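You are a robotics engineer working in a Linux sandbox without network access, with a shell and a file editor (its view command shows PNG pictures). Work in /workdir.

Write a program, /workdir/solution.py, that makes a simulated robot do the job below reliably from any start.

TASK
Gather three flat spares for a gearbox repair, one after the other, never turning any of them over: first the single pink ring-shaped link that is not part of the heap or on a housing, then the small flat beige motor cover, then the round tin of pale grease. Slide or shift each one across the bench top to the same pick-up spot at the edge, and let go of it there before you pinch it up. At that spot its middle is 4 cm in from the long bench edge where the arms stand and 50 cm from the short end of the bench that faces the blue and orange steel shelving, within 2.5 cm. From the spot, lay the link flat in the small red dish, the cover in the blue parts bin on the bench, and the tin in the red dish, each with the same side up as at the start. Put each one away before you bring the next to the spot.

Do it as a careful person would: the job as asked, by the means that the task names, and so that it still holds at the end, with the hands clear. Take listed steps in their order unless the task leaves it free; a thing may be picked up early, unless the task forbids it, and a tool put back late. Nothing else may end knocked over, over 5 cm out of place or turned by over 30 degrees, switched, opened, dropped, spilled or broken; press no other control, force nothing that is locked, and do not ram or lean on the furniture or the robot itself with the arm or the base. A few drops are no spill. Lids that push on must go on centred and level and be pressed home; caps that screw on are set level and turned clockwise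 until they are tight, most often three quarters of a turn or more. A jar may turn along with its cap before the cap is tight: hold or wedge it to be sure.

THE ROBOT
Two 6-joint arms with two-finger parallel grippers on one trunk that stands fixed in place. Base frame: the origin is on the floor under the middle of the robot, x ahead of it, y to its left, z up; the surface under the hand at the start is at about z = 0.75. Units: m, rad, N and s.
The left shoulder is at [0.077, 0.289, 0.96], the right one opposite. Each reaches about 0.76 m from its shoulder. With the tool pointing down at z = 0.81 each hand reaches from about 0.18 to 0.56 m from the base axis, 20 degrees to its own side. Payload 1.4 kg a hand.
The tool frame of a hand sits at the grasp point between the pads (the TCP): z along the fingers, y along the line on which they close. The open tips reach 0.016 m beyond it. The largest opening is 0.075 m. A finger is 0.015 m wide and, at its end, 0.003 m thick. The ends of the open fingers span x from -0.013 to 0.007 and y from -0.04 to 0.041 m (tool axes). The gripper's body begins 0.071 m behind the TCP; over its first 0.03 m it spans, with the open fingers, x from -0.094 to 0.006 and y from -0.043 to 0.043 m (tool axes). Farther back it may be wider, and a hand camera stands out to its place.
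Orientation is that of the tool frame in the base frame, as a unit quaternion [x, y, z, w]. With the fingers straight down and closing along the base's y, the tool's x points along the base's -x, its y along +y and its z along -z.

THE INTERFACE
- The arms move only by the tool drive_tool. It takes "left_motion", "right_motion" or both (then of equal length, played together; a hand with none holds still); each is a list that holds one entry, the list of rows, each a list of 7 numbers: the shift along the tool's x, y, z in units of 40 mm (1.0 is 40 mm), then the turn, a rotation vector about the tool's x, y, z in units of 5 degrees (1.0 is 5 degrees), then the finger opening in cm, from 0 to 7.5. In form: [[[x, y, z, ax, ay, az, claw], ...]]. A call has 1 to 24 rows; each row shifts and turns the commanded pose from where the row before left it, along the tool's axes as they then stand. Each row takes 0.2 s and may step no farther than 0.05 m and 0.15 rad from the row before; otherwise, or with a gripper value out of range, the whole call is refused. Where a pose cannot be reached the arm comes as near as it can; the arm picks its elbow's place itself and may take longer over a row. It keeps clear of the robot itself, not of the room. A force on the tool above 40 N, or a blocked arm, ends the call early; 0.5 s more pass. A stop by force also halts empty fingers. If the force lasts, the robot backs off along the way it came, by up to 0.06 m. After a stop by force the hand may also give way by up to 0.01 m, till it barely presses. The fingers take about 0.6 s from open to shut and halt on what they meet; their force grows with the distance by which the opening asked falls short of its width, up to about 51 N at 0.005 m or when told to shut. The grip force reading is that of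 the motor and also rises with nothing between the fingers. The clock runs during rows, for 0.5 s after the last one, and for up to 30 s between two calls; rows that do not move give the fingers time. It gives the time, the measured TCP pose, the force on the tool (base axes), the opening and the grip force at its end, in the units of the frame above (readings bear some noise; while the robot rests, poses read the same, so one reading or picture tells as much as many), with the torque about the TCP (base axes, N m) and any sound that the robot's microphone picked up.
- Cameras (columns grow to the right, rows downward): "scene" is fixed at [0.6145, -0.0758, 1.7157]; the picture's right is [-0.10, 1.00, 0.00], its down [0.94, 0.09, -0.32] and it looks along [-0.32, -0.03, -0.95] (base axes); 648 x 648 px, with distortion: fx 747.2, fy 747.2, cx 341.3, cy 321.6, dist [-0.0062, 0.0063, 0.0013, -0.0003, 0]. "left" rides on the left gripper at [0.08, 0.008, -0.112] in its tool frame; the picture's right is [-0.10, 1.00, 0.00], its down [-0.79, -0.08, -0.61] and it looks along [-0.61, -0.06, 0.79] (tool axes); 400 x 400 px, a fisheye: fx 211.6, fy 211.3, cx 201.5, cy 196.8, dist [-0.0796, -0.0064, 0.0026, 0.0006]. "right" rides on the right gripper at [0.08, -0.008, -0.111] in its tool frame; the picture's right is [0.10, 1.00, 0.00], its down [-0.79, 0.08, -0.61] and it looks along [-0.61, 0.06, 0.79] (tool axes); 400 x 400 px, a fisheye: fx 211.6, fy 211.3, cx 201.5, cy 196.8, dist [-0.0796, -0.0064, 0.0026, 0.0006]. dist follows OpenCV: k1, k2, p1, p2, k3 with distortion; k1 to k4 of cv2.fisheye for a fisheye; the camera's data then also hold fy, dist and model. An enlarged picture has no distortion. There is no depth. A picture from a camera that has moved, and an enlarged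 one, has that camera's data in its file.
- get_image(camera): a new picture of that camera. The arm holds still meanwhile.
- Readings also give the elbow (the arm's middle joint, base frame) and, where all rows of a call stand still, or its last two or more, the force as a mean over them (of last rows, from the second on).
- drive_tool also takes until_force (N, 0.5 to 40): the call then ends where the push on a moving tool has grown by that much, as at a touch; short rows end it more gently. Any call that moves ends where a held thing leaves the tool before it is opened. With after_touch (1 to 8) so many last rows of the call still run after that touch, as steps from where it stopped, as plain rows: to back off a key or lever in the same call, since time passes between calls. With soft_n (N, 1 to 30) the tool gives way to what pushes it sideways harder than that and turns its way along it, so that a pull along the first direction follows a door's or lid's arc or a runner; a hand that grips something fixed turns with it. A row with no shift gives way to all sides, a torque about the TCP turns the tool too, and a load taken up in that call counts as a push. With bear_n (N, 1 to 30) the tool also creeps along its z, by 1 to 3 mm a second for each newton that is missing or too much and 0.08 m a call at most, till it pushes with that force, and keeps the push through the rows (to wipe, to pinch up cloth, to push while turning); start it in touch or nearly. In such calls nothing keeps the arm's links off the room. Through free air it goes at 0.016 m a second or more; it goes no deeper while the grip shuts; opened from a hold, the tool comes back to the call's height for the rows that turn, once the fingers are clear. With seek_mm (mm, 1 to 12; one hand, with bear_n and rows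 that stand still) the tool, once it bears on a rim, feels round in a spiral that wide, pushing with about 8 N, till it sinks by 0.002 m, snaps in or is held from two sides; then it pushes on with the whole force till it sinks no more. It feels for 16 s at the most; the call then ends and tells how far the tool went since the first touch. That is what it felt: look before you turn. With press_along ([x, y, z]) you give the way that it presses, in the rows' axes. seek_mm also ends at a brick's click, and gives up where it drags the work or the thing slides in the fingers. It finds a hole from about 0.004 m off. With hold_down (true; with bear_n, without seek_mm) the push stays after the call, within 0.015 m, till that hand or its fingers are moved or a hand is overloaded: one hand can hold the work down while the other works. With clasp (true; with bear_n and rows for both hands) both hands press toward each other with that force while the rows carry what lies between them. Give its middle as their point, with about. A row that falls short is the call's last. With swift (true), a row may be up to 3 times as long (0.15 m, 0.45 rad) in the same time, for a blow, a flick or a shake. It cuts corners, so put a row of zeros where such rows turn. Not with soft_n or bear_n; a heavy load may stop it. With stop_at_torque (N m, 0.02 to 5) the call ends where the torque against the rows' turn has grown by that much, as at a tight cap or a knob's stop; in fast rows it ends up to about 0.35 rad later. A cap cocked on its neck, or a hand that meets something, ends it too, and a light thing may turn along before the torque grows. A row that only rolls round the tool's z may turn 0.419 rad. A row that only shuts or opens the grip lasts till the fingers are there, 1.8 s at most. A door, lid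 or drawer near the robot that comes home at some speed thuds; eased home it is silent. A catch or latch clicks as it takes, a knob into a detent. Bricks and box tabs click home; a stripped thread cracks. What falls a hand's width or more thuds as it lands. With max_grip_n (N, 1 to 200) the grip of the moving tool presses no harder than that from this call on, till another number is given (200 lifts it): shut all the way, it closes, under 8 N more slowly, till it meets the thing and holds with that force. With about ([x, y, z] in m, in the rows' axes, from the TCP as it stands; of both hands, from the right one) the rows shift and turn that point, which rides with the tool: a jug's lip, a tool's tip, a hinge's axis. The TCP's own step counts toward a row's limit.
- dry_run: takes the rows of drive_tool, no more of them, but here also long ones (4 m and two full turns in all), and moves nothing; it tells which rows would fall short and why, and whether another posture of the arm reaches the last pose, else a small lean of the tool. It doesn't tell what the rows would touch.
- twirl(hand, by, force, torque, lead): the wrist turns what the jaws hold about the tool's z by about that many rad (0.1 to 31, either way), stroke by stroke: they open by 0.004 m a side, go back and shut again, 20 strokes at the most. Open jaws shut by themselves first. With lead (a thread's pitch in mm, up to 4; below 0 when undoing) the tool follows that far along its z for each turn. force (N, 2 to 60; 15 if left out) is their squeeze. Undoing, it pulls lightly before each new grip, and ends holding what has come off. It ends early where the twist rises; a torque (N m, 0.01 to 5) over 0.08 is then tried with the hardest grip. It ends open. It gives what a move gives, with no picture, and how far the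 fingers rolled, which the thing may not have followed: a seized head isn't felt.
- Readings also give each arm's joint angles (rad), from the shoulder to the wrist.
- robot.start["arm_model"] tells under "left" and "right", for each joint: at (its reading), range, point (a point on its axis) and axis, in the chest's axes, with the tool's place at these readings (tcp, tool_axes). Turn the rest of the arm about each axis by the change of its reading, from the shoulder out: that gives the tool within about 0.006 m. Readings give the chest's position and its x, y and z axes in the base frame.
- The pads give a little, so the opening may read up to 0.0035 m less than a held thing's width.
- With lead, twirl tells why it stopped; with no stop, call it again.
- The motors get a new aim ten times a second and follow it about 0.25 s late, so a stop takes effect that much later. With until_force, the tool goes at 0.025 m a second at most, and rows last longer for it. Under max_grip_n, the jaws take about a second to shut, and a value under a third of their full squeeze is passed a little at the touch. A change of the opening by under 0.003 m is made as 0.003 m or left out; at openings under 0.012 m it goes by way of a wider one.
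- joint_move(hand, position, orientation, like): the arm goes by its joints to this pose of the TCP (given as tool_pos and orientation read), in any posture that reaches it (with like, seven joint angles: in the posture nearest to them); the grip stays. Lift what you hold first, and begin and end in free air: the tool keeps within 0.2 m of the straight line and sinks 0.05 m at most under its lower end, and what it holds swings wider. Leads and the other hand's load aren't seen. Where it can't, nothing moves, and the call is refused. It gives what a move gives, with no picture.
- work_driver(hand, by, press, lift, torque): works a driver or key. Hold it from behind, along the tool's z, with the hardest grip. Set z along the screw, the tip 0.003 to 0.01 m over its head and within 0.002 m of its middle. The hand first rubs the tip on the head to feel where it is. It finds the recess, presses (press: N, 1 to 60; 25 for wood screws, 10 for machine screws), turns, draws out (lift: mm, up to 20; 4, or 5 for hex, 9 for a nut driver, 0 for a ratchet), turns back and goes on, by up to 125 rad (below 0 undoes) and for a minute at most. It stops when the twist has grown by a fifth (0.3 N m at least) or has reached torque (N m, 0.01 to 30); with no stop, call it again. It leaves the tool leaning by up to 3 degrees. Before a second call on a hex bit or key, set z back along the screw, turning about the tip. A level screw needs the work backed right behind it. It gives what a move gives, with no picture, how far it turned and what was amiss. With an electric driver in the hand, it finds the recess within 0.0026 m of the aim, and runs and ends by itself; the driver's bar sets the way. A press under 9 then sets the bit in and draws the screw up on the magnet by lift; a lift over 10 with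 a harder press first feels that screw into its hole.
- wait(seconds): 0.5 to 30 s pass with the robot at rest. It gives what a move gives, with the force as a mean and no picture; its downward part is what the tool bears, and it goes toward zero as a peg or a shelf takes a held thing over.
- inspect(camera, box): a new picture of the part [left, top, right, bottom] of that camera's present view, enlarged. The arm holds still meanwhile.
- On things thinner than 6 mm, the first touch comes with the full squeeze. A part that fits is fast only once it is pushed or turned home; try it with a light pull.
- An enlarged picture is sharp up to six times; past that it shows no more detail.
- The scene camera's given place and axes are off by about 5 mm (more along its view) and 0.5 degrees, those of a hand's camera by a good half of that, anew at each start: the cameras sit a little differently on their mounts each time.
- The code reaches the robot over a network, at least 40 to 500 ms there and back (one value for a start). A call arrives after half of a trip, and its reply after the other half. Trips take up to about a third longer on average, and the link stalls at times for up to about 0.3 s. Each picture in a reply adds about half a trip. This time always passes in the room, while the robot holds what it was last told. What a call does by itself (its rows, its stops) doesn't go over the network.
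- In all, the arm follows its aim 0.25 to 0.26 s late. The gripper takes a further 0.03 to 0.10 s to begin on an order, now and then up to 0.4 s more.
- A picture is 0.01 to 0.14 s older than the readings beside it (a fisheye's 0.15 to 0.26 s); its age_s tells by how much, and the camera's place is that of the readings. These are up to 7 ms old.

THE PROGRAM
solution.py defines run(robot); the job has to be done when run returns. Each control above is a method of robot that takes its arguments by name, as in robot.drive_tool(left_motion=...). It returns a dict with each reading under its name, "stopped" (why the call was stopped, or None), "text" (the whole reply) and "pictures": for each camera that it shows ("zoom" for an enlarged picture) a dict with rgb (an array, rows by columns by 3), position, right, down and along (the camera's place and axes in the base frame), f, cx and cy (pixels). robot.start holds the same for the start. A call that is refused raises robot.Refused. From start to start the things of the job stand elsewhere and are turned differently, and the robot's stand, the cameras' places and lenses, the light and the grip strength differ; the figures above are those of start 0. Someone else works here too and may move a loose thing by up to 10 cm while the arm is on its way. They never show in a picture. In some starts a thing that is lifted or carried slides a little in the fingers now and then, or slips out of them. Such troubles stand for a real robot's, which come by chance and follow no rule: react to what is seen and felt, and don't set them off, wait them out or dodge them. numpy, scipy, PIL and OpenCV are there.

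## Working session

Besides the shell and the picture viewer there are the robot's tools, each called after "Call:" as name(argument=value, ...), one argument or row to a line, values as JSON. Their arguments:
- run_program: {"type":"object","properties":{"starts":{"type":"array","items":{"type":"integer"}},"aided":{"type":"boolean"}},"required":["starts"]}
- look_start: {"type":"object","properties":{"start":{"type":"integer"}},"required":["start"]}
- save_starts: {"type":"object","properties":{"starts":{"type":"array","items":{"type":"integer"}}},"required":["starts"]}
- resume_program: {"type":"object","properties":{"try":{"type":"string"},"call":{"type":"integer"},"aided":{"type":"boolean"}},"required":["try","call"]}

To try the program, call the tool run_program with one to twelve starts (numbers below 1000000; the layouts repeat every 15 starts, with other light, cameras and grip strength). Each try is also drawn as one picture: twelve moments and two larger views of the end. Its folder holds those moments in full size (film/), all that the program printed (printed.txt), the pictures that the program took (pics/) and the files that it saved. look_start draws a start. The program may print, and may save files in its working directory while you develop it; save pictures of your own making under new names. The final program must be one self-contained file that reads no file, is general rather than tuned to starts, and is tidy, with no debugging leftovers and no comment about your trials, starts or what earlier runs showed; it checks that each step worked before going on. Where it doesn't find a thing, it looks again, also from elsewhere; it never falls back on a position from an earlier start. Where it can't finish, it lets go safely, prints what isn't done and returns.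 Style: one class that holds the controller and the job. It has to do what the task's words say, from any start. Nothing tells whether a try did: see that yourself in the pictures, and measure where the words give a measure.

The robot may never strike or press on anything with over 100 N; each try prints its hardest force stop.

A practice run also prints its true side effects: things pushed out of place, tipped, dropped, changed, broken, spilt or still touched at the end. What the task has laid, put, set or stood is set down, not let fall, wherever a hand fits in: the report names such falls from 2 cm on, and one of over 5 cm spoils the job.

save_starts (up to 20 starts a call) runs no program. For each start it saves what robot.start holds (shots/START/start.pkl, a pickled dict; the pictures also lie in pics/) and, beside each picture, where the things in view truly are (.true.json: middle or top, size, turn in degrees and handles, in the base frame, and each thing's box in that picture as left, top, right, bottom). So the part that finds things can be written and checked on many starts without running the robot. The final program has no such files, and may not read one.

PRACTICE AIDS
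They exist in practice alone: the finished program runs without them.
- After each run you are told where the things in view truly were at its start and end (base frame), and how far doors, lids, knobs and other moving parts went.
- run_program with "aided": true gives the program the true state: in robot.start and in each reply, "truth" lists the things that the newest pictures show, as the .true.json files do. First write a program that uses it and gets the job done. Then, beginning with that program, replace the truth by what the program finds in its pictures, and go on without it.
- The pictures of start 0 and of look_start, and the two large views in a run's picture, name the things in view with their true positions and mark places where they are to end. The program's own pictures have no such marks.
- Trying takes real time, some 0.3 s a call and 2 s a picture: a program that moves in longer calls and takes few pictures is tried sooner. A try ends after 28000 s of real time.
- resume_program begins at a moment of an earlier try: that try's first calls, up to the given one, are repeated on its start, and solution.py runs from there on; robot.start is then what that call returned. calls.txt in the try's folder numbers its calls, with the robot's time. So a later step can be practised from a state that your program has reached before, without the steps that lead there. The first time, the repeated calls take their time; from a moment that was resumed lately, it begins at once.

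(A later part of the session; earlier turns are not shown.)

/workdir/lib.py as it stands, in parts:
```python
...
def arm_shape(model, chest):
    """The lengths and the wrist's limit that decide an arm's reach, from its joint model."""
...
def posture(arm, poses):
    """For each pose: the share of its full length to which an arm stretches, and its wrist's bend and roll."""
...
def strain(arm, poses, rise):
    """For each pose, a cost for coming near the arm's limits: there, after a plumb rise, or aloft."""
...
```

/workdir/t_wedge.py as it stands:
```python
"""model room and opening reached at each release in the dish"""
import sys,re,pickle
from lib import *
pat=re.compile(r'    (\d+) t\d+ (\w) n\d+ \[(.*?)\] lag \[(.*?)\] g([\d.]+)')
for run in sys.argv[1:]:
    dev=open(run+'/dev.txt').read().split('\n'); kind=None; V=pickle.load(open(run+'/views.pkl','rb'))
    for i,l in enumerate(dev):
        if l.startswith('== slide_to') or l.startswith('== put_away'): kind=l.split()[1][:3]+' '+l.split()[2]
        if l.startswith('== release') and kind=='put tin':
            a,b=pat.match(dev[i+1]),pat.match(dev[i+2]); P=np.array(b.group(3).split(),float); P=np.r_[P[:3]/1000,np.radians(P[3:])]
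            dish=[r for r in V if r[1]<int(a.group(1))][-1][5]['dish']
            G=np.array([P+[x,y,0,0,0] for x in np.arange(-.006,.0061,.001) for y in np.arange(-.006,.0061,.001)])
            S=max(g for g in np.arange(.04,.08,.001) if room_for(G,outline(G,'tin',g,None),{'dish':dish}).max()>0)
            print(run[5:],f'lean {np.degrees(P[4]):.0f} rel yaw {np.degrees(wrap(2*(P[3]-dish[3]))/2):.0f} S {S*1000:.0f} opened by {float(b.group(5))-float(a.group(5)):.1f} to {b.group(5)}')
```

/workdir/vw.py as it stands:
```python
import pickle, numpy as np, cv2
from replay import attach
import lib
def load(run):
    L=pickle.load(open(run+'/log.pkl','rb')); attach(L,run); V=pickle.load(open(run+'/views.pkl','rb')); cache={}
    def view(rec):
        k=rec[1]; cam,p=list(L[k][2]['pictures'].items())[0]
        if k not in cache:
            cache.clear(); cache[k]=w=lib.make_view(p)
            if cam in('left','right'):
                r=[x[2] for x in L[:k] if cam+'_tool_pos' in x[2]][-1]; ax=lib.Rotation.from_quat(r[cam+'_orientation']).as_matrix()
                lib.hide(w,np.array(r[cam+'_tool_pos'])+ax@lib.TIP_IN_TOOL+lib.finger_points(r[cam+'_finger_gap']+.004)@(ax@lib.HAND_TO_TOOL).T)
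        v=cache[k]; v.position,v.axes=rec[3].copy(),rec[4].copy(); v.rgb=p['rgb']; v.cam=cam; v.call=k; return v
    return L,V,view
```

Call:
run_program(
  starts=[60,61,62,66,67,69,71,73,75,76,77,81],
  aided=true,
)

```text
start 60: the program ran to its end; ended at 277 s after 230 calls; force stops 0; side effects: none; picture: runs/020_start60/film.png
truly, at the start (base frame, m): crank link middle [0.416, -0.078, 0.752], turned 80.0 degrees; bare bench strip top [0.395, 0.25, 0.75], turned 90.0 degrees; reject dish top [0.484, 0.013, 0.754], turned 74.0 degrees; motor cover middle [0.291, -0.012, 0.756], turned -152.0 degrees; pin bin top [0.555, -0.252, 0.754], turned 93.0 degrees; grease tin middle [0.35, 0.065, 0.76], turned -95.0 degrees; reject dish middle [0.484, 0.013, 0.762], turned 74.0 degrees; pin bin middle [0.555, -0.252, 0.787], turned 93.0 degrees; marker pen middle [0.66, -0.02, 0.759], turned 102.0 degrees
truly, at the end (base frame, m): crank link middle [0.48, -0.01, 0.756], turned 134.0 degrees; bare bench strip top [0.395, 0.25, 0.75], turned 90.0 degrees; reject dish top [0.484, 0.013, 0.754], turned 74.0 degrees; motor cover middle [0.496, -0.27, 0.76], turned -177.0 degrees; pin bin top [0.555, -0.252, 0.754], turned 93.0 degrees; grease tin middle [0.49, 0.026, 0.764], turned -6.0 degrees; pin bin middle [0.555, -0.252, 0.787], turned 93.0 degrees; bare housing middle [0.611, 0.396, 0.761], turned 81.0 degrees
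truly, parts that move: count key slides from 0 (shut) to 2 (open) mm: -0 at the start, -0 to -0 on the way, -0 at the end; contact arm turns from -4 (shut) to 100 (open) degrees: 100 at the start, 100 to 100 on the way, 100 at the end
The link lies in the dish.
The cover lies in the bin.
The tin lies in the dish.

start 61: the program ran to its end; ended at 513 s after 319 calls; force stops 0; side effects: none; picture: runs/020_start61/film.png
truly, at the start (base frame, m): crank link middle [0.449, -0.081, 0.752], turned 90.0 degrees; bare bench strip top [0.395, 0.3, 0.75], turned 90.0 degrees; reject dish top [0.488, -0.008, 0.754], turned -75.0 degrees; motor cover middle [0.39, -0.049, 0.756], turned -35.0 degrees; pin bin top [0.535, -0.21, 0.754], turned 101.0 degrees; grease tin middle [0.322, 0.156, 0.76], turned 158.0 degrees; reject dish middle [0.488, -0.008, 0.762], turned -75.0 degrees; pin bin middle [0.535, -0.21, 0.787], turned 101.0 degrees; marker pen middle [0.66, 0.03, 0.759], turned 102.0 degrees
truly, at the end (base frame, m): crank link middle [0.493, -0.028, 0.756], turned 4.0 degrees; bare bench strip top [0.395, 0.3, 0.75], turned 90.0 degrees; reject dish top [0.49, -0.008, 0.754], turned -72.0 degrees; motor cover middle [0.481, -0.222, 0.76], turned 11.0 degrees; pin bin top [0.535, -0.21, 0.754], turned 101.0 degrees; grease tin middle [0.485, 0.002, 0.764], turned 108.0 degrees; bare housing middle [0.611, 0.446, 0.761], turned 81.0 degrees; pin bin middle [0.535, -0.21, 0.787], turned 101.0 degrees
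truly, parts that move: count key slides from 0 (shut) to 2 (open) mm: -0 at the start, -0 to -0 on the way, -0 at the end; zero key slides from 0 (shut) to 2 (open) mm: -0 at the start, -0 to -0 on the way, -0 at the end; contact arm turns from -4 (shut) to 100 (open) degrees: 100 at the start, 100 to 100 on the way, 100 at the end
Trouble with the link: the right hand is held up.
Trouble with the tin: it is not between the fingers.
The link lies in the dish.
The cover lies in the bin.
The tin lies in the dish.

start 62: the program ran to its end; ended at 327 s after 255 calls; force stops 0; side effects: none; picture: runs/020_start62/film.png
truly, at the start (base frame, m): crank link middle [0.466, -0.074, 0.752], turned -53.0 degrees; bare bench strip top [0.445, 0.3, 0.75], turned 90.0 degrees; reject dish top [0.535, 0.091, 0.754], turned 3.0 degrees; motor cover middle [0.383, 0.01, 0.756], turned -143.0 degrees; pin bin top [0.606, -0.209, 0.754], turned 1.0 degrees; grease tin middle [0.385, 0.112, 0.76], turned -42.0 degrees; reject dish middle [0.535, 0.091, 0.762], turned 3.0 degrees; pin bin middle [0.606, -0.209, 0.787], turned 1.0 degrees
truly, at the end (base frame, m): crank link middle [0.512, 0.093, 0.756], turned 65.0 degrees; bare bench strip top [0.445, 0.3, 0.75], turned 90.0 degrees; reject dish top [0.535, 0.091, 0.754], turned 3.0 degrees; motor cover middle [0.577, -0.203, 0.76], turned -179.0 degrees; pin bin top [0.606, -0.209, 0.754], turned 1.0 degrees; grease tin middle [0.548, 0.092, 0.764], turned -64.0 degrees
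truly, parts that move: count key slides from 0 (shut) to 2 (open) mm: -0 at the start, -0 to -0 on the way, -0 at the end; zero key slides from 0 (shut) to 2 (open) mm: -0 at the start, -0 to -0 on the way, -0 at the end; contact arm turns from -4 (shut) to 100 (open) degrees: 100 at the start, 100 to 100 on the way, 100 at the end
The link lies in the dish.
The cover lies in the bin.
The tin lies in the dish.

start 66: the program ran to its end; ended at 364 s after 264 calls; force stops 0; side effects: none; picture: runs/020_start66/film.png
truly, at the start (base frame, m): crank link middle [0.477, 0.056, 0.752], turned -47.0 degrees; bare bench strip top [0.445, 0.35, 0.75], turned 90.0 degrees; reject dish top [0.555, 0.071, 0.754], turned -179.0 degrees; motor cover middle [0.391, 0.071, 0.756], turned 20.0 degrees; pin bin top [0.637, -0.109, 0.754], turned 100.0 degrees; grease tin middle [0.419, 0.226, 0.76], turned -131.0 degrees; reject dish middle [0.555, 0.071, 0.762], turned -179.0 degrees; pin bin middle [0.637, -0.109, 0.787], turned 100.0 degrees
truly, at the end (base frame, m): crank link middle [0.535, 0.073, 0.756], turned -90.0 degrees; bare bench strip top [0.445, 0.35, 0.75], turned 90.0 degrees; reject dish top [0.555, 0.071, 0.754], turned -179.0 degrees; motor cover middle [0.576, -0.134, 0.76], turned 10.0 degrees; pin bin top [0.637, -0.109, 0.754], turned 100.0 degrees; grease tin middle [0.567, 0.07, 0.764], turned -88.0 degrees
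truly, parts that move: count key slides from 0 (shut) to 2 (open) mm: -0 at the start, -0 to -0 on the way, -0 at the end; zero key slides from 0 (shut) to 2 (open) mm: -0 at the start, -0 to -0 on the way, -0 at the end; contact arm turns from -4 (shut) to 100 (open) degrees: 100 at the start, 100 to 100 on the way, 100 at the end
The link lies in the dish.
The cover lies in the bin.
The tin lies in the dish.

start 67: the program ran to its end; ended at 322 s after 244 calls; force stops 0; side effects: none; picture: runs/020_start67/film.png
truly, at the start (base frame, m): crank link middle [0.436, -0.006, 0.752], turned 150.0 degrees; bare bench strip top [0.395, 0.3, 0.75], turned 90.0 degrees; reject dish top [0.494, 0.077, 0.754], turned 21.0 degrees; motor cover middle [0.339, 0.055, 0.756], turned -74.0 degrees; pin bin top [0.615, -0.157, 0.754], turned 97.0 degrees; grease tin middle [0.334, 0.164, 0.76], turned 25.0 degrees; reject dish middle [0.494, 0.077, 0.762], turned 21.0 degrees; pin bin middle [0.615, -0.157, 0.787], turned 97.0 degrees; marker pen middle [0.66, 0.03, 0.759], turned 102.0 degrees
truly, at the end (base frame, m): crank link middle [0.471, 0.071, 0.756], turned 85.0 degrees; bare bench strip top [0.395, 0.3, 0.75], turned 90.0 degrees; reject dish top [0.496, 0.077, 0.754], turned 21.0 degrees; motor cover middle [0.576, -0.164, 0.76], turned -171.0 degrees; pin bin top [0.615, -0.157, 0.754], turned 97.0 degrees; grease tin middle [0.502, 0.078, 0.764], turned 72.0 degrees; bare housing middle [0.611, 0.446, 0.761], turned 81.0 degrees; ink pad middle [0.625, -0.425, 0.758], turned 90.0 degrees
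truly, parts that move: count key slides from 0 (shut) to 2 (open) mm: -0 at the start, -0 to -0 on the way, -0 at the end; zero key slides from 0 (shut) to 2 (open) mm: -0 at the start, -0 to -0 on the way, -0 at the end; contact arm turns from -4 (shut) to 100 (open) degrees: 100 at the start, 100 to 100 on the way, 100 at the end
The link lies in the dish.
The cover lies in the bin.
The tin lies in the dish.

start 69: the program ran to its end; ended at 378 s after 263 calls; force stops 0; side effects: none; picture: runs/020_start69/film.png
truly, at the start (base frame, m): crank link middle [0.45, 0.001, 0.752], turned 6.0 degrees; bare bench strip top [0.395, 0.35, 0.75], turned 90.0 degrees; reject dish top [0.493, 0.095, 0.754], turned 114.0 degrees; motor cover middle [0.403, 0.184, 0.756], turned 95.0 degrees; pin bin top [0.603, -0.123, 0.754], turned -106.0 degrees; grease tin middle [0.396, 0.282, 0.76], turned 78.0 degrees; reject dish middle [0.493, 0.095, 0.762], turned 114.0 degrees; pin bin middle [0.603, -0.123, 0.787], turned -106.0 degrees; marker pen middle [0.66, 0.08, 0.759], turned 102.0 degrees
truly, at the end (base frame, m): crank link middle [0.503, 0.074, 0.756], turned 175.0 degrees; bare bench strip top [0.395, 0.35, 0.75], turned 90.0 degrees; reject dish top [0.493, 0.095, 0.754], turned 113.0 degrees; motor cover middle [0.578, -0.12, 0.76], turned 15.0 degrees; pin bin top [0.603, -0.123, 0.754], turned -106.0 degrees; grease tin middle [0.491, 0.11, 0.764], turned -156.0 degrees; bare housing middle [0.611, 0.496, 0.761], turned 81.0 degrees
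truly, parts that move: zero key slides from 0 (shut) to 2 (open) mm: -0 at the start, -0 to -0 on the way, -0 at the end; count key slides from 0 (shut) to 2 (open) mm: -0 at the start, -0 to -0 on the way, -0 at the end; contact arm turns from -4 (shut) to 100 (open) degrees: 100 at the start, 100 to 100 on the way, 100 at the end
The link lies in the dish.
The cover lies in the bin.
The tin lies in the dish.

start 71: the program ran to its end; ended at 368 s after 262 calls; force stops 0; side effects: none; picture: runs/020_start71/film.png
truly, at the start (base frame, m): crank link middle [0.442, -0.117, 0.752], turned -162.0 degrees; bare bench strip top [0.395, 0.25, 0.75], turned 90.0 degrees; reject dish top [0.505, 0.048, 0.754], turned -85.0 degrees; motor cover middle [0.412, -0.05, 0.756], turned 125.0 degrees; pin bin top [0.594, -0.228, 0.754], turned 75.0 degrees; grease tin middle [0.39, 0.17, 0.76], turned 144.0 degrees; reject dish middle [0.505, 0.048, 0.762], turned -85.0 degrees; pin bin middle [0.594, -0.228, 0.787], turned 75.0 degrees
truly, at the end (base frame, m): crank link middle [0.51, 0.074, 0.756], turned -24.0 degrees; bare bench strip top [0.395, 0.25, 0.75], turned 90.0 degrees; reject dish top [0.505, 0.048, 0.754], turned -85.0 degrees; motor cover middle [0.549, -0.218, 0.76], turned -14.0 degrees; pin bin top [0.594, -0.228, 0.754], turned 75.0 degrees; grease tin middle [0.51, 0.04, 0.764], turned -62.0 degrees; bare housing middle [0.611, 0.396, 0.761], turned 81.0 degrees
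truly, parts that move: count key slides from 0 (shut) to 2 (open) mm: -0 at the start, -0 to -0 on the way, -0 at the end; contact arm turns from -4 (shut) to 100 (open) degrees: 100 at the start, 100 to 100 on the way, 100 at the end
The link lies in the dish.
The cover lies in the bin.
The tin lies in the dish.

start 73: the program ran to its end; ended at 390 s after 308 calls; force stops 0; side effects: none; picture: runs/020_start73/film.png
truly, at the start (base frame, m): crank link middle [0.448, -0.118, 0.752], turned -78.0 degrees; bare bench strip top [0.395, 0.3, 0.75], turned 90.0 degrees; reject dish top [0.487, 0.082, 0.754], turned 94.0 degrees; motor cover middle [0.344, 0.058, 0.756], turned -20.0 degrees; pin bin top [0.555, -0.238, 0.754], turned 178.0 degrees; grease tin middle [0.329, 0.127, 0.76], turned -96.0 degrees; reject dish middle [0.487, 0.082, 0.762], turned 94.0 degrees; pin bin middle [0.555, -0.238, 0.787], turned 178.0 degrees
truly, at the end (base frame, m): crank link middle [0.485, 0.106, 0.756], turned -24.0 degrees; bare bench strip top [0.395, 0.3, 0.75], turned 90.0 degrees; reject dish top [0.487, 0.082, 0.754], turned 94.0 degrees; motor cover middle [0.541, -0.238, 0.76], turned 177.0 degrees; pin bin top [0.555, -0.238, 0.754], turned 178.0 degrees; grease tin middle [0.488, 0.07, 0.764], turned 10.0 degrees; bare housing middle [0.611, 0.446, 0.761], turned 81.0 degrees
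truly, parts that move: count key slides from 0 (shut) to 2 (open) mm: -0 at the start, -0 to -0 on the way, -0 at the end; zero key slides from 0 (shut) to 2 (open) mm: -0 at the start, -0 to -0 on the way, -0 at the end; contact arm turns from -4 (shut) to 100 (open) degrees: 100 at the start, 100 to 100 on the way, 100 at the end
Trouble with the link: the fingers do not hold it.
Trouble with the tin: the left hand stopped (stopped in row 7 (left hand): the held thing left the tool; the commanded pose is now the measured one).
The link lies in the dish.
The cover lies in the bin.
The tin lies in the dish.

start 75: the program ran to its end; ended at 318 s after 251 calls; force stops 0; side effects: none; picture: runs/020_start75/film.png
truly, at the start (base frame, m): crank link middle [0.416, -0.078, 0.752], turned 80.0 degrees; bare bench strip top [0.395, 0.25, 0.75], turned 90.0 degrees; reject dish top [0.484, 0.013, 0.754], turned 74.0 degrees; motor cover middle [0.291, -0.013, 0.756], turned -152.0 degrees; pin bin top [0.555, -0.252, 0.754], turned 93.0 degrees; grease tin middle [0.35, 0.065, 0.76], turned -95.0 degrees; reject dish middle [0.484, 0.013, 0.762], turned 74.0 degrees; pin bin middle [0.555, -0.252, 0.787], turned 93.0 degrees; marker pen middle [0.66, -0.02, 0.759], turned 102.0 degrees
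truly, at the end (base frame, m): crank link middle [0.477, -0.01, 0.756], turned 135.0 degrees; bare bench strip top [0.395, 0.25, 0.75], turned 90.0 degrees; reject dish top [0.484, 0.013, 0.754], turned 74.0 degrees; motor cover middle [0.514, -0.256, 0.76], turned -178.0 degrees; pin bin top [0.555, -0.252, 0.754], turned 93.0 degrees; grease tin middle [0.49, 0.03, 0.764], turned 64.0 degrees; pin bin middle [0.555, -0.252, 0.787], turned 93.0 degrees; bare housing middle [0.611, 0.396, 0.761], turned 81.0 degrees
truly, parts that move: zero key slides from 0 (shut) to 2 (open) mm: -0 at the start, -0 to -0 on the way, -0 at the end; count key slides from 0 (shut) to 2 (open) mm: -0 at the start, -0 to -0 on the way, -0 at the end
The link lies in the dish.
The cover lies in the bin.
The tin lies in the dish.

start 76: the program ran to its end; ended at 386 s after 277 calls; force stops 0; side effects: none; picture: runs/020_start76/film.png
truly, at the start (base frame, m): crank link middle [0.449, -0.081, 0.752], turned 90.0 degrees; bare bench strip top [0.395, 0.3, 0.75], turned 90.0 degrees; reject dish top [0.488, -0.008, 0.754], turned -75.0 degrees; motor cover middle [0.39, -0.049, 0.756], turned -35.0 degrees; pin bin top [0.535, -0.21, 0.754], turned 101.0 degrees; grease tin middle [0.322, 0.156, 0.76], turned 158.0 degrees; pin bin middle [0.535, -0.21, 0.787], turned 101.0 degrees; reject dish middle [0.488, -0.008, 0.762], turned -75.0 degrees
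truly, at the end (base frame, m): crank link middle [0.494, -0.027, 0.756], turned -3.0 degrees; bare bench strip top [0.395, 0.3, 0.75], turned 90.0 degrees; reject dish top [0.49, -0.006, 0.754], turned -74.0 degrees; motor cover middle [0.489, -0.221, 0.76], turned 10.0 degrees; pin bin top [0.535, -0.21, 0.754], turned 101.0 degrees; grease tin middle [0.481, 0.0, 0.764], turned 129.0 degrees; bare housing middle [0.611, 0.446, 0.761], turned 81.0 degrees; pin bin middle [0.535, -0.21, 0.787], turned 101.0 degrees
truly, parts that move: count key slides from 0 (shut) to 2 (open) mm: -0 at the start, -0 to -0 on the way, -0 at the end; zero key slides from 0 (shut) to 2 (open) mm: -0 at the start, -0 to -0 on the way, -0 at the end; contact arm turns from -4 (shut) to 100 (open) degrees: 100 at the start, 100 to 100 on the way, 100 at the end
The link lies in the dish.
The cover lies in the bin.
The tin lies in the dish.

start 77: the program ran to its end; ended at 467 s after 355 calls; force stops 0; side effects: none; picture: runs/020_start77/film.png
truly, at the start (base frame, m): crank link middle [0.466, -0.073, 0.752], turned -53.0 degrees; bare bench strip top [0.445, 0.3, 0.75], turned 90.0 degrees; reject dish top [0.535, 0.091, 0.754], turned 3.0 degrees; motor cover middle [0.383, 0.011, 0.756], turned -143.0 degrees; pin bin top [0.606, -0.209, 0.754], turned 1.0 degrees; grease tin middle [0.385, 0.112, 0.76], turned -42.0 degrees; pin bin middle [0.606, -0.209, 0.787], turned 1.0 degrees; reject dish middle [0.535, 0.091, 0.762], turned 3.0 degrees
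truly, at the end (base frame, m): crank link middle [0.51, 0.094, 0.756], turned 65.0 degrees; bare bench strip top [0.445, 0.3, 0.75], turned 90.0 degrees; reject dish top [0.535, 0.091, 0.754], turned 3.0 degrees; motor cover middle [0.596, -0.235, 0.76], turned -178.0 degrees; pin bin top [0.606, -0.209, 0.754], turned 1.0 degrees; grease tin middle [0.544, 0.09, 0.764], turned 42.0 degrees
truly, parts that move: contact arm turns from -4 (shut) to 100 (open) degrees: 100 at the start, 100 to 100 on the way, 100 at the end
Trouble with the tin: the left hand stopped (stopped in row 8 (left hand): the held thing left the tool; the commanded pose is now the measured one).
Trouble with the tin: the left hand stopped (stopped in row 12 (left hand): the held thing left the tool; the commanded pose is now the measured one).
The link lies in the dish.
The cover lies in the bin.
The tin lies in the dish.

start 81: the program ran to its end; ended at 301 s after 260 calls; force stops 0; side effects: none; picture: runs/020_start81/film.png
truly, at the start (base frame, m): crank link middle [0.477, 0.056, 0.752], turned -47.0 degrees; bare bench strip top [0.445, 0.35, 0.75], turned 90.0 degrees; reject dish top [0.555, 0.071, 0.754], turned -179.0 degrees; motor cover middle [0.391, 0.071, 0.756], turned 20.0 degrees; pin bin top [0.637, -0.109, 0.754], turned 100.0 degrees; grease tin middle [0.419, 0.226, 0.76], turned -131.0 degrees; reject dish middle [0.555, 0.071, 0.762], turned -179.0 degrees; pin bin middle [0.637, -0.109, 0.787], turned 100.0 degrees
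truly, at the end (base frame, m): crank link middle [0.535, 0.071, 0.756], turned -90.0 degrees; bare bench strip top [0.445, 0.35, 0.75], turned 90.0 degrees; reject dish top [0.555, 0.071, 0.754], turned -179.0 degrees; motor cover middle [0.584, -0.135, 0.76], turned 10.0 degrees; pin bin top [0.637, -0.109, 0.754], turned 100.0 degrees; grease tin middle [0.572, 0.066, 0.764], turned -53.0 degrees
truly, parts that move: zero key slides from 0 (shut) to 2 (open) mm: -0 at the start, -0 to -0 on the way, -0 at the end; count key slides from 0 (shut) to 2 (open) mm: -0 at the start, -0 to -0 on the way, -0 at the end; contact arm turns from -4 (shut) to 100 (open) degrees: 100 at the start, 100 to 100 on the way, 100 at the end
The link lies in the dish.
The cover lies in the bin.
The tin lies in the dish.
```

```bash
cd /workdir; python summ.py runs/020_start* 2>&1 | cut -c1-240; grep -h "prepare spot" runs/020_start*/dev.txt | sed 's/.*spot err//' | tr '\n' ' '; python t_wedge.py runs/020_start* 2>&1 | cut -c1-200
```

```text
020_start60 t276 F14 | link -23,-2,z756,t0 cover -15,60,z760,t0 tin 14,-2,z764,t0 | moved dish 0/0 bin 0/0 
     sli link err 5 lift 2 tilt 2  put link drop 2 z 756 t0/1  sli cover err 1 lift 1 tilt 1  put cover drop 0 z 760 t0/1  sli tin err 1 lift 1 tilt 1  put tin drop 1 z 764 t0/1
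020_start61 t510 F12 | link 20,-3,z756,t0 cover -1,55,z760,t0 tin -11,-2,z764,t0 | moved dish 2/3 bin 0/0 
   
     sli link @25 !! the right hand is held up -> [449. -81. 752.] t0
     sli link err 4 lift 0 tilt 2  put link drop 0 z 756 t0/1  sli cover err 4 lift 3 tilt 2  put cover drop 0 z 760 t0/3  sli tin err 7 lift 0 tilt 0
     put tin @243 !! it is not between the fingers -> [303. -44. 760.] t0
     sli tin err 3 lift 2 tilt 0  put tin drop 1 z 764 t0/1
020_start62 t326 F12 | link -23,3,z756,t0 cover -29,7,z760,t0 tin 13,0,z764,t0 | moved dish 0/0 bin 0/0 
     sli link err 11 lift 0 tilt 1  put link drop 2 z 756 t0/3  sli cover err 6 lift 1 tilt 0  put cover drop 1 z 760 t0/2  sli tin err 9 lift 0 tilt 1  put tin drop 2 z 764 t0/2
020_start66 t363 F13 | link 20,-2,z756,t0 cover -14,64,z760,t0 tin -12,1,z764,t0 | moved dish 0/0 bin 0/0 
     sli link err 12 lift 0 tilt 2  put link drop 3 z 756 t0/2  sli cover err 23 lift 3 tilt 1  put cover drop 0 z 760 t0/2  sli tin err 15 lift 2 tilt 2  put tin drop 0 z 764 t0/1
020_start67 t322 F12 | link -25,3,z756,t0 cover -2,40,z760,t0 tin 6,-1,z764,t0 | moved dish 2/0 bin 0/0 
     sli link err 6 lift 2 tilt 2  put link drop 1 z 756 t0/1  sli cover err 8 lift 3 tilt 1  put cover drop 1 z 760 t0/4  sli tin err 6 lift 0 tilt 1  put tin drop 0 z 764 t0/3
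020_start69 t378 F10 | link -23,-1,z756,t0 cover 4,-25,z760,t0 tin 15,-4,z764,t0 | moved dish 0/-1 bin 0/0 
     sli link err 4 lift 2 tilt 1  put link drop 4 z 756 t0/2  sli cover err 4 lift 2 tilt 1  put cover drop 3 z 760 t0/1  sli tin err 3 lift 1 tilt 0  put tin drop 0 z 764 t0/1
020_start71 t368 F11 | link -25,7,z756,t0 cover -2,46,z760,t0 tin 8,4,z764,t0 | moved dish 0/0 bin 0/0 
     sli link err 3 lift 1 tilt 1  put link drop 3 z 756 t0/1  sli cover err 3 lift 4 tilt 2  put cover drop 1 z 760 t0/2  sli tin err 7 lift 1 tilt 1  put tin drop 2 z 764 t0/5
020_start73 t390 F11 | link 24,0,z756,t0 cover 14,0,z760,t0 tin -12,-0,z764,t0 | moved dish 0/0 bin 0/0 
   
     sli link @25 !! the fingers do not hold it -> [ 452. -118.  752.] t0
     sli link err 10 lift 2 tilt 1  put link drop 0 z 756 t0/4  sli cover err 9 lift 3 tilt 0  put cover drop 1 z 760 t0/8  sli tin err 4 lift 4 tilt 1
     put tin @230 !! the left hand stopped (stopped in row 7 (left hand): the held thing le -> [292. -40. 760.] t0
     sli tin err 3 lift 2 tilt 1  put tin drop 0 z 764 t0/4
020_start75 t317 F13 | link -24,0,z756,t0 cover -2,41,z760,t0 tin 18,-1,z764,t0 | moved dish 0/0 bin 0/0 
     sli link err 4 lift 1 tilt 2  put link drop 0 z 756 t0/1  sli cover err 1 lift 1 tilt 2  put cover drop 0 z 760 t0/1  sli tin err 7 lift 1 tilt 2  put tin drop 0 z 764 t0/3
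020_start76 t384 F11 | link 21,-2,z756,t0 cover -2,47,z760,t0 tin -8,-7,z764,t0 | moved dish 3/1 bin 0/0 
     sli link err 8 lift 2 tilt 2  put link drop 0 z 756 t0/1  sli cover err 6 lift 1 tilt 1  put cover drop 1 z 760 t0/2  sli tin err 2 lift 0 tilt 1  put tin drop 0 z 764 t0/1
020_start77 t466 F12 | link -25,4,z756,t0 cover -10,-26,z760,t0 tin 9,-1,z764,t0 | moved dish 0/0 bin 0/0 
     sli link err 7 lift 0 tilt 1  put link drop 1 z 756 t0/3  sli cover err 2 lift 4 tilt 2  put cover drop 2 z 760 t0/7  sli tin err 6 lift 1 tilt 1
     put tin @216 !! the left hand stopped (stopped in row 8 (left hand): the held thing le -> [375. -21. 760.] t0
     sli tin err 7 lift 1 tilt 1
     put tin @273 !! the left hand stopped (stopped in row 12 (left hand): the held thing l -> [389. -24. 760.] t0
     sli tin err 10 lift 2 tilt 1  put tin drop 3 z 764 t0/2
020_start81 t300 F13 | link 20,-0,z756,t0 cover -16,57,z760,t0 tin -17,5,z764,t0 | moved dish 0/0 bin 0/0 
     sli link err 13 lift 0 tilt 0  put link drop 1 z 756 t0/4  sli cover err 5 lift 1 tilt 0  put cover drop 0 z 760 t0/1  sli tin err 8 lift 3 tilt 0  put tin drop 1 z 764 t0/2
 [-1.7 -2.0] (2.8s)  [-2.7 -2.9] (3.2s)  [-1.2 6.8] (2.8s)  [-3.5 -11.6] (2.5s)  [-1.8 4.9] (2.8s)  [-2.9 1.7] (2.5s)  [-1.0 -6.3] (2.8s)  [-0.5 5.8] (2.4s)  [-1.0 -3.4] (2.7s)  [-3.2 -6.7] (2.9s)  [-0.7 5.5] (2.6s)  [-0.1 11.3] (2.8s) 020_start60 lean 17 rel yaw -61 S 78 opened by 6.0 to 47.5
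020_start61 lean 22 rel yaw -60 S 75 opened by 6.2 to 47.3
020_start62 lean 18 rel yaw -61 S 74 opened by 5.9 to 47.1
020_start66 lean 29 rel yaw -46 S 63 opened by 6.1 to 47.4
020_start67 lean 22 rel yaw 60 S 78 opened by 6.1 to 47.3
020_start69 lean 12 rel yaw 60 S 71 opened by 6.0 to 47.1
020_start71 lean 18 rel yaw -90 S 74 opened by 6.0 to 47.5
020_start73 lean 23 rel yaw 60 S 76 opened by 6.3 to 47.4
020_start75 lean 22 rel yaw -60 S 75 opened by 6.0 to 47.3
020_start76 lean 23 rel yaw -60 S 71 opened by 6.0 to 47.3
020_start77 lean 22 rel yaw 89 S 75 opened by 5.9 to 47.2
020_start81 lean 29 rel yaw -46 S 68 opened by 6.0 to 47.0
```

```bash
cd /workdir && sed -n 1,50p runs/020_start66/dev.txt | cut -c1-260; grep -n "slide_to_spot cover" -A75 runs/020_start66/dev.txt | cut -c1-220 | tail -42
```

```text
start  |link [477.0 56.0 752.0] y-47 t0 |spot [350.0 0.0] |cover [391.0 71.0 756.0] y20 t0 |tin [419.0 226.0 760.0] y-131 t0 |dish [555.0 71.0 762.0] y-179 t0 |bin [637.0 -109.0 787.0] y100 t0
== withdraw
    1 t3 l n12 [248.3 447.9 985.9 0 -1] lag [-1.7 -2.1 0.9] g74.9/0 F [-2 -2 -1]  
    2 t7 r n14 [249.4 -449.6 984.3 -0 0] lag [-0.6 0.4 -0.7] g74.9/0 F [-2  1 -1]  
    3 get_image scene 
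    4 inspect scene [312, 327, 446, 460] 
   note dish () True [557.0 66.8 750.0 1 1] d[2.0 -4.2] cands 0.96/1.01/0.96 (0.1s)
    5 inspect scene [204, 392, 422, 610] 
   note bin () True [640.3 -115.5 750.0 10 1] d[3.3 -6.5] cands 0.96/1.00/0.96 (0.1s)
    6 inspect scene [306, 322, 380, 396] 
   note link () True [477.3 49.9 750.0 -31 1] d[0.3 -6.1] cands 0.94/1.02/0.94 (0.3s)
    7 inspect scene [276, 263, 371, 358] 
   note cover () True [390.3 68.0 750.0 20 1] d[-0.7 -3.0] cands 0.94/0.98/0.94 (0.0s)
    8 inspect scene [370, 233, 451, 315] 
   note tin () True [419.8 224.6 750.0 146 1] d[0.8 -1.4] cands 0.99/1.01/0.99 (0.0s)
   survey dish[557.0 66.8 750.0 1 1] d[2.0 -4.2] bin[640.3 -115.5 750.0 10 1] d[3.3 -6.5] link[477.3 49.9 750.0 -31 1] d[0.3 -6.1] cover[390.3 68.0 750.0 20 1] d[-0.7 -3.0] tin[419.8 224.6 750.0 146 1] d[0.8 -1.4] (1.2s)
== calibrate left
    9 t12 l n7 [291.1 331.1 934.7 -0 0] lag [1.1 1.1 4.7] g74.9/0 F [-1  1  1]  
    10 get_image left 
    11 inspect left [126, 96, 269, 239] 
    12 get_image left 
   align left dish,bin,link,cover d [-3.9 0.4 6.5] shift [-3.9 0.4 6.5] turn [ 0.7 -3.1 -0.2]
    13 t16 l n8 [308.2 181.7 910.1 -17 -0] lag [-1.8 1.7 0.1] g74.9/0 F [-2  2  0]  
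    14 get_image left 
   align left dish,bin,link,cover d [3.8 -3.2 3.8] shift [-0.1 -2.8 10.3] turn [ 0.2 -2.  -0.9]
== calibrate right
    15 t20 l n12 [249.5 447.1 985.4 0 0] lag [-0.5 -2.9 0.4] g74.9/0 F [-3 -2 -2]  
    16 t22 r n7 [290.0 -329.3 933.6 0 1] lag [-0.0 0.7 3.6] g74.9/0 F [ 0 -1  2]  
    17 get_image right 
    18 inspect right [131, 96, 274, 240] 
    19 get_image right 
   align right dish,bin,link,cover d [-11.8 -5.5 6.0] shift [-11.8 -5.5 6.0] turn [-0.4 -2.1  1.5]
    20 t26 r n8 [308.4 -181.2 910.8 17 0] lag [-1.6 -1.2 0.8] g74.9/0 F [-2 -2  0]  
    21 get_image right 
   align right dish,bin,cover d [3.5 1.3 7.0] shift [-8.3 -4.2 13.0] turn [-0.8 -1.5  1.4]
    22 t29 r n8 [291.3 -330.8 928.5 -0 -0] lag [1.3 -0.8 -1.5] g74.9/0 F [4 0 0]  
    23 get_image right 
   align right dish,link,cover,edge d [0.7 -5.4 -4.4] shift [-7.6 -9.6 8.7] turn [-0.2 -1.5  1.9]
   prepare spot [346.3 -16.2 750.0] edge [303.5 309.4] mounts [3.8 0.4 2.0] [3.3 -0.6 -3.9] spot err [-3.5 -11.6] (2.5s)
== withdraw
    24 t32 r n7 [250.0 -448.3 985.0 -0 0] lag [0.0 1.7 -0.0] g74.9/0 F [-3  2 -1]  
== locate
    25 get_image scene 
   survey dish[557.0 66.8 750.0 1 1] d[2.0 -4.2] bin[640.3 -115.5 750.0 10 1] d[3.3 -6.5] link[477.3 49.9 750.0 -31 1] d[0.3 -6.1] cover[390.3 68.0 750.0 20 1] d[-0.7 -3.0] tin[419.8 224.6 750.0 146 1] d[0.8 -1.4] (0.3s)
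== slide_to_spot link dish
   plan_slide left [483.4 47.5 752.1 -6 22] cost 10.0 path [417.5 13.8 752.1 -13 22] [351.6 -20.0 752.1 -21 22] (1.2s)
    26 t39 l n21 [486.0 45.8 794.2 -6 22] lag [2.6 -1.8 7.1] g28.2/0 F [1 0 2]  
    27 get_image scene 
   survey dish[557.0 66.8 750.0 1 1] d[2.0 -4.2] bin[640.3 -115.5 750.0 10 1] d[3.3 -6.5] link?[477.3 49.9 750.0 -31 1] d[0.3 -6.1] cover?[390.3 68.0 750.0 20 1] d[-0.7 -3.0] tin[419.8 224.6 750.0 146 1] d[0.8 -1.4] (0.2s)
    28 get_image left 
204-== release left
205-    133 t178 l n1 [343.9 -18.6 754.1 20 1] lag [1.7 -0.6 3.4] g36.5/6 F [-2  2  0]   |cover [348.0 -23.0 759.0] y20 t0
206-    134 t180 l n2 [343.7 -18.9 754.0 20 1] lag [1.5 -0.9 3.3] g50.6/0 F [-2  4  1]   |cover [348.0 -23.0 756.0] y20 t0
207-    135 t182 l n5 [341.4 -14.8 781.2 20 0] lag [-2.7 2.2 -7.6] g50.6/0 F [-2  3 -3]  
208-    136 t183 l n2 [342.4 -15.1 782.5 20 0] lag [-1.7 1.8 -6.3] g62.7/0 F [-1  1 -2]  
209-== withdraw
210-    137 t185 l n5 [344.2 -16.2 847.9 20 0] lag [0.1 0.8 -7.1] g62.7/0 F [ 6 -3 -2]  
211-    138 t189 l n19 [249.6 447.4 985.7 0 0] lag [-0.4 -2.6 0.7] g74.6/0 F [-2 -2 -2]  
212-== locate
213-    139 get_image scene 
214-    140 inspect scene [215, 272, 309, 366] 
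215-   note cover () True [345.8 -26.6 750.0 20 1] d[-2.2 -3.6] cands 0.94/0.98/0.94 (0.1s)
216-   survey dish[557.0 66.8 750.0 1 1] d[2.0 -4.2] bin[640.3 -115.5 750.0 10 1] d[3.3 -6.5] link[535.5 66.7 754.0 -75 1] d[0.5 -6.3] cover[345.8 -26.6 750.0 20 1] d[-2.2 -3.6] tin[419.8 224.6 750.0 146 1] d[0.8 -1.4] (
217-== put_away cover bin
218-    141 t196 r n20 [346.8 -24.8 795.1 20 22] lag [1.0 1.8 5.0] g51.8/0 F [-1  0  2]  
219-    142 get_image scene 
220-   survey dish[557.0 66.8 750.0 1 1] d[2.0 -4.2] bin[640.3 -115.5 750.0 10 1] d[3.3 -6.5] link[535.5 66.7 754.0 -75 1] d[0.5 -6.3] cover?[345.8 -26.6 750.0 20 1] d[-2.2 -3.6] tin[419.8 224.6 750.0 146 1] d[0.8 -1.4] 
221-    143 get_image right 
222-   align right dish,bin,cover,edge d [2.0 3.7 -2.2] shift [-5.6 -5.9 6.5] turn [-0.4 -0.7  1.7]
223-   note cover (0.004,) True [345.8 -26.6 750.0 20 1] d[-2.2 -3.6] cands 0.95/1.05/0.95 (0.0s)
224-   note cover () True [345.0 -26.8 750.0 19 1] d[-3.0 -3.8] cands 0.95/1.05/0.95 (0.0s)
225-   hover_over right [345.0 -26.8 755.1 20 22] cost 8.9 (1.6s)
226-== pinch cover
227-    144 t199 r n4 [346.8 -24.8 779.7 20 22] lag [1.2 1.6 3.8] g51.8/0 F [1 0 2]  
228-    145 t201 r n3 [346.8 -25.6 772.5 20 22] lag [2.3 1.9 4.8] g51.8/0 F [0 0 1]  
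229-    146 t202 r n2 [344.9 -26.2 766.5 20 22] lag [1.5 2.1 4.6] g51.8/0 F [0 1 2]  
230-    147 t203 r n1 [345.0 -26.6 762.3 20 22] lag [1.4 2.0 4.2] g51.8/0 F [0 0 2]  
231-    148 t204 r n1 [344.8 -26.7 759.3 20 22] lag [1.3 2.0 4.2] g51.8/0 F [-1  0  2]  
232-    149 t205 r n1 [344.6 -26.5 758.1 20 22] lag [0.9 2.3 6.0] g51.8/0 F [1 0 2]  
233-    150 t206 r n1 [344.7 -26.6 757.8 20 22] lag [0.8 2.4 8.7] g51.8/0 F [-1 -1  5]  
234-    151 t207 r n1 [345.2 -27.0 757.4 20 22] lag [1.1 2.1 11.3] g51.8/0 F [-3 -1  7]  
235-    152 t208 r n1 [345.2 -26.9 757.9 20 22] lag [1.1 2.2 3.5] g51.8/0 F [-1 -1  2]  
236-    153 get_image right 
237-   note cover () True [347.9 -26.3 750.0 19 1] d[-0.1 -3.3] cands 0.88/1.04/0.88 (0.0s)
238-    154 t211 r n2 [345.6 -27.3 757.8 20 22] lag [1.4 1.9 3.4] g36.5/6 F [-1  0  2]   |cover [347.0 -22.0 756.0] y20 t0
239-== carry cover
240-    155 t217 r n24 [517.0 -108.1 847.1 13 22] lag [-64.7 30.9 -1.0] g36.5/6 F [-6 -2 -1]   |cover [518.0 -102.0 846.0] y13 t1
241-    156 t219 r n8 [583.3 -138.7 851.6 10 22] lag [1.6 0.4 3.5] g36.5/6 F [-8 -2  0]   |cover [585.0 -132.0 850.0] y10 t1
242-    157 get_image scene 
243-   survey dish[557.0 66.8 750.0 1 1] d[2.0 -4.2] bin[640.3 -115.5 750.0 10 1] d[3.3 -6.5] link[535.5 66.7 754.0 -75 1] d[0.5 -6.3] cover?[586.0 -138.2 750.0 10 1] d[1.0 -6.2] tin[419.8 224.6 750.0 146 1] d[0.8 -1.4] 
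244-    158 get_image right 
245-   align right dish,bin d [8.3 1.4 -3.1] shift [2.7 -4.5 3.4] turn [-0.7 -1.2  2.6]
```

```bash
cd /workdir && cat t_corner.py; sed -n 1,50p runs/020_start81/dev.txt | cut -c1-260
```

```text
import sys,re
from lib import *
from vw import load
import lib
rows=[]
for run in sys.argv[1:]:
    L,V,view=load(run); fits=[r for r in V if r[0]=='fit']; cal=[r for r in fits if r[2][1] is None]; edge=[r for r in fits if r[2][1] is not None][0][2][1]
    P,T=cal[0][5],cal[0][6]; off=np.mean([P[n][:2]-T[n][:2] for n in('link','cover') if n in T and n in P],axis=0); true=T['spot'][1]-.5+off[1]
    inward,along=edge_axes(edge); starts=[edge[0,:2]+i*inward for i in np.arange(.02,.25,.008)]
    def est(v):
        o=on_level(v,trace_edge(v,starts,-.45*along),BENCH_Z)[:,:2]-edge[0,:2]; o=o[in_line(o@inward,o@along,.05,.006)]
        if len(o)<8: return np.nan,0
        return ((edge[0,:2]+along*np.mean(o@along))[1]-true)*1000,len(o)
    k=[i for i,l in enumerate(L) if l[0]=='get_image' and l[1]['camera']=='scene'][0]; out=[est(make_view(L[k][2]['pictures']['scene']))]
    R=[r for r in cal if L[r[1]][1]['camera']=='right']; out2=[]
    for r in R[:2]:
        v=view(r); sh,tu,lm=fit_camera(v,r[2][0],r[5],None,r[2][2]); move_view(v,r[2][0],sh,tu); out.append(est(v))
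        v=view(r); sh,tu,lm=fit_camera(v,r[2][0],r[5],edge,r[2][2]); move_view(v,r[2][0],sh,tu); out2.append(est(v))
    sc=np.polyfit([T[n][1] for n in P if n in T],[P[n][1]-T[n][1] for n in P if n in T],1)[0]*500
    rows.append([o[0] for o in out+out2]+[sc]); print(run[5:],int(run.split('start')[1])%15,*[f'{e:6.1f}({n})' for e,n in out+out2],f'scale {sc:.1f}')
rows=np.array(rows); print(np.nanmean(rows,0).round(1),np.sqrt(np.nanmean(rows**2,0)).round(1),np.nanmax(np.abs(rows),0).round(1)); np.save('/tmp/corner.npy',rows)
start  |link [477.0 56.0 752.0] y-47 t0 |spot [350.0 0.0] |cover [391.0 71.0 756.0] y20 t0 |tin [419.0 226.0 760.0] y-131 t0 |dish [555.0 71.0 762.0] y-179 t0 |bin [637.0 -109.0 787.0] y100 t0
== withdraw
    1 t3 l n12 [246.9 448.6 984.6 0 -0] lag [-3.1 -1.4 -0.4] g74.9/0 F [-2 -2 -1]  
    2 t6 r n15 [248.3 -451.0 983.6 -0 0] lag [-1.7 -1.0 -1.4] g74.9/0 F [-3  2 -1]  
    3 get_image scene 
    4 inspect scene [361, 359, 492, 491] 
   note dish () True [559.9 60.7 750.0 1 1] d[4.9 -10.3] cands 0.99/1.01/0.99 (0.0s)
    5 inspect scene [229, 399, 445, 616] 
   note bin () True [640.8 -117.1 750.0 10 1] d[3.8 -8.1] cands 0.99/1.00/0.99 (0.1s)
    6 inspect scene [365, 347, 438, 419] 
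   note link () True [482.2 43.7 750.0 -31 1] d[5.2 -12.3] cands 0.98/1.02/0.98 (0.1s)
    7 inspect scene [349, 286, 442, 379] 
   note cover () True [397.9 60.5 750.0 20 1] d[6.9 -10.5] cands 0.95/0.99/0.95 (0.1s)
    8 inspect scene [447, 282, 526, 361] 
   note tin () True [425.4 213.8 750.0 31 1] d[6.4 -12.2] cands 0.95/1.01/0.95 (0.0s)
   survey dish[559.9 60.7 750.0 1 1] d[4.9 -10.3] bin[640.8 -117.1 750.0 10 1] d[3.8 -8.1] link[482.2 43.7 750.0 -31 1] d[5.2 -12.3] cover[397.9 60.5 750.0 20 1] d[6.9 -10.5] tin[425.4 213.8 750.0 31 1] d[6.4 -12.2] (1.0s)
== calibrate left
    9 t10 l n7 [291.1 332.8 933.1 -0 0] lag [1.1 2.8 3.1] g74.9/0 F [0 1 0]  
    10 get_image left 
    11 inspect left [128, 98, 270, 240] 
    12 get_image left 
   align left dish,bin,link,cover d [8.1 -4.5 3.9] shift [8.1 -4.5 3.9] turn [ 0.3 -2.3 -1.2]
    13 t12 l n7 [305.7 181.7 910.5 -17 -1] lag [-4.3 1.7 0.5] g74.9/0 F [-3  2  0]  
    14 get_image left 
   align left dish,bin,link,cover,tin d [1.1 -8.7 -1.0] shift [9.1 -13.3 2.9] turn [-0.  -1.9 -0.8]
== calibrate right
    15 t16 l n12 [248.8 449.0 985.1 0 -0] lag [-1.2 -1.0 0.1] g74.9/0 F [-2 -2 -2]  
    16 t18 r n7 [291.8 -330.4 933.9 0 1] lag [1.8 -0.4 3.9] g74.9/0 F [-1  0  1]  
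    17 get_image right 
    18 inspect right [130, 95, 274, 239] 
    19 get_image right 
   align right dish,bin,link,cover,tin d [3.8 -10.2 -4.4] shift [3.8 -10.2 -4.4] turn [ 0.7 -1.9  2.3]
    20 t20 r n8 [308.4 -181.8 912.0 17 0] lag [-1.6 -1.8 2.0] g74.9/0 F [-3 -2 -1]  
    21 get_image right 
   align right dish,bin,cover,tin d [-4.2 9.5 0.9] shift [-0.4 -0.7 -3.5] turn [ 0.1 -2.4  1. ]
    22 t23 r n8 [288.4 -329.6 927.1 -0 -0] lag [-1.6 0.4 -2.9] g74.9/0 F [ 0  0 -1]  
    23 get_image right 
   align right dish,link,cover,edge d [7.1 -5.3 -3.5] shift [6.8 -6.0 -7.1] turn [ 0.8 -2.   2.4]
    24 t26 r n8 [308.9 -182.6 911.2 17 -0] lag [-1.1 -2.6 1.2] g74.9/0 F [-2 -2 -1]  
    25 get_image right 
   align right dish,bin,cover,tin,edge d [-1.7 0.7 0.6] shift [5.1 -5.3 -6.5] turn [ 1.  -2.2  2.2]
   prepare spot [355.9 -0.1 750.0] edge [314.7 317.2] mounts [2.9 1.8 1.8] [-1.7 1.2 4.9] spot err [-0.1 11.3] (2.8s)
== withdraw
    26 t29 r n12 [247.7 -450.0 982.6 -0 0] lag [-2.3 -0.0 -2.4] g74.9/0 F [-2  3 -1]  
== locate
    27 get_image scene 
   survey dish[559.9 60.7 750.0 1 1] d[4.9 -10.3] bin[640.8 -117.1 750.0 10 1] d[3.8 -8.1] link[482.2 43.7 750.0 -31 1] d[5.2 -12.3] cover[397.9 60.5 750.0 20 1] d[6.9 -10.5] tin[425.4 213.8 750.0 31 1] d[6.4 -12.2] (0.4s)
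== slide_to_spot link dish
   plan_slide left [488.3 41.4 752.1 -5 22] cost 9.8 path [433.2 -4.8 752.1 -13 22] [361.3 -3.9 752.1 -20 22] (1.6s)
    28 t36 l n21 [489.7 40.9 793.2 -5 22] lag [1.4 -0.6 6.1] g28.1/0 F [0 0 1]  
```

```bash
cd /workdir && cat vw.py; cat mkexp.py; python - <<'E'
import pickle
from lib import *
S=pickle.load(open('shots/3/start.pkl','rb'))
arm=SimpleNamespace(shape=arm_shape(S['arm_model']['right'],S['chest position']),turn=np.eye(3),shift=np.zeros(3))
for p in [(.29,-.33,.93,0,0),(.29,-.25,1.0,0,0),(.29,-.25,1.03,0,0),(.33,-.25,1.03,0,0),(.38,-.25,1.03,0,0),(.33,-.25,1.06,0,.2),(.36,-.25,1.1,0,.3),(.36,-.22,1.15,0,.45),(.33,-.33,1.03,.3,.1),(.33,-.18,1.03,-.3,.1),(.4,-.3,1.06,0,.2)]:
    P=np.array([p]); print(p,np.round(np.ravel(posture(arm,P)),2),round(arm.shape.max_bend,2),strain(arm,P,0).round(1))
E
```

```text
import pickle, numpy as np, cv2
from replay import attach
import lib
def load(run):
    L=pickle.load(open(run+'/log.pkl','rb')); attach(L,run); V=pickle.load(open(run+'/views.pkl','rb')); cache={}
    def view(rec):
        k=rec[1]; cam,p=list(L[k][2]['pictures'].items())[0]
        if k not in cache:
            cache.clear(); cache[k]=w=lib.make_view(p)
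            if cam in('left','right'):
                r=[x[2] for x in L[:k] if cam+'_tool_pos' in x[2]][-1]; ax=lib.Rotation.from_quat(r[cam+'_orientation']).as_matrix()
                lib.hide(w,np.array(r[cam+'_tool_pos'])+ax@lib.TIP_IN_TOOL+lib.finger_points(r[cam+'_finger_gap']+.004)@(ax@lib.HAND_TO_TOOL).T)
        v=cache[k]; v.position,v.axes=rec[3].copy(),rec[4].copy(); v.rgb=p['rgb']; v.cam=cam; v.call=k; return v
    return L,V,view
import sys, pickle
L=pickle.load(open('/workdir/runs/013_start2/log.pkl','rb'))
G=float(sys.argv[1])
rows=L[73][1]['left_motion'][0]
open('solution.py','w').write(f'''
def show(r):
    print(r['time_s'],r['left_tool_pos'],r['left_finger_gap'],r['left_grasp_force'],r['stopped'],[(t['centre'],t['yaw'],t['tilt']) for t in r.get('truth',[]) if t['name']=='crank link'])
def run(robot):
    rows={rows!r}
    show(robot.drive_tool(left_motion=[[[0]*7]*2],max_grip_n={G}))
    show(robot.drive_tool(left_motion=[rows]))
    show(robot.wait(seconds=1))
''')
(0.29, -0.33, 0.93, 0, 0) [0.66 1.42 0.11] 1.78 [0.]
(0.29, -0.25, 1.0, 0, 0) [ 0.76  1.7  -0.18] 1.78 [4.6]
(0.29, -0.25, 1.03, 0, 0) [ 0.81  1.82 -0.18] 1.78 [49.4]
(0.33, -0.25, 1.03, 0, 0) [ 0.86  1.85 -0.16] 1.78 [63.5]
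(0.38, -0.25, 1.03, 0, 0) [ 0.93  1.92 -0.14] 1.78 [123.9]
(0.33, -0.25, 1.06, 0, 0.2) [ 0.85  1.77 -0.18] 1.78 [23.4]
(0.36, -0.25, 1.1, 0, 0.3) [ 0.91  1.85 -0.17] 1.78 [67.5]
(0.36, -0.22, 1.15, 0, 0.45) [ 0.96  1.94 -0.3 ] 1.78 [140.4]
(0.33, -0.33, 1.03, 0.3, 0.1) [0.83 1.75 0.37] 1.78 [15.9]
(0.33, -0.18, 1.03, -0.3, 0.1) [ 0.85  1.77 -0.66] 1.78 [25.9]
(0.4, -0.3, 1.06, 0, 0.2) [ 0.93  1.83 -0.  ] 1.78 [52.]
```

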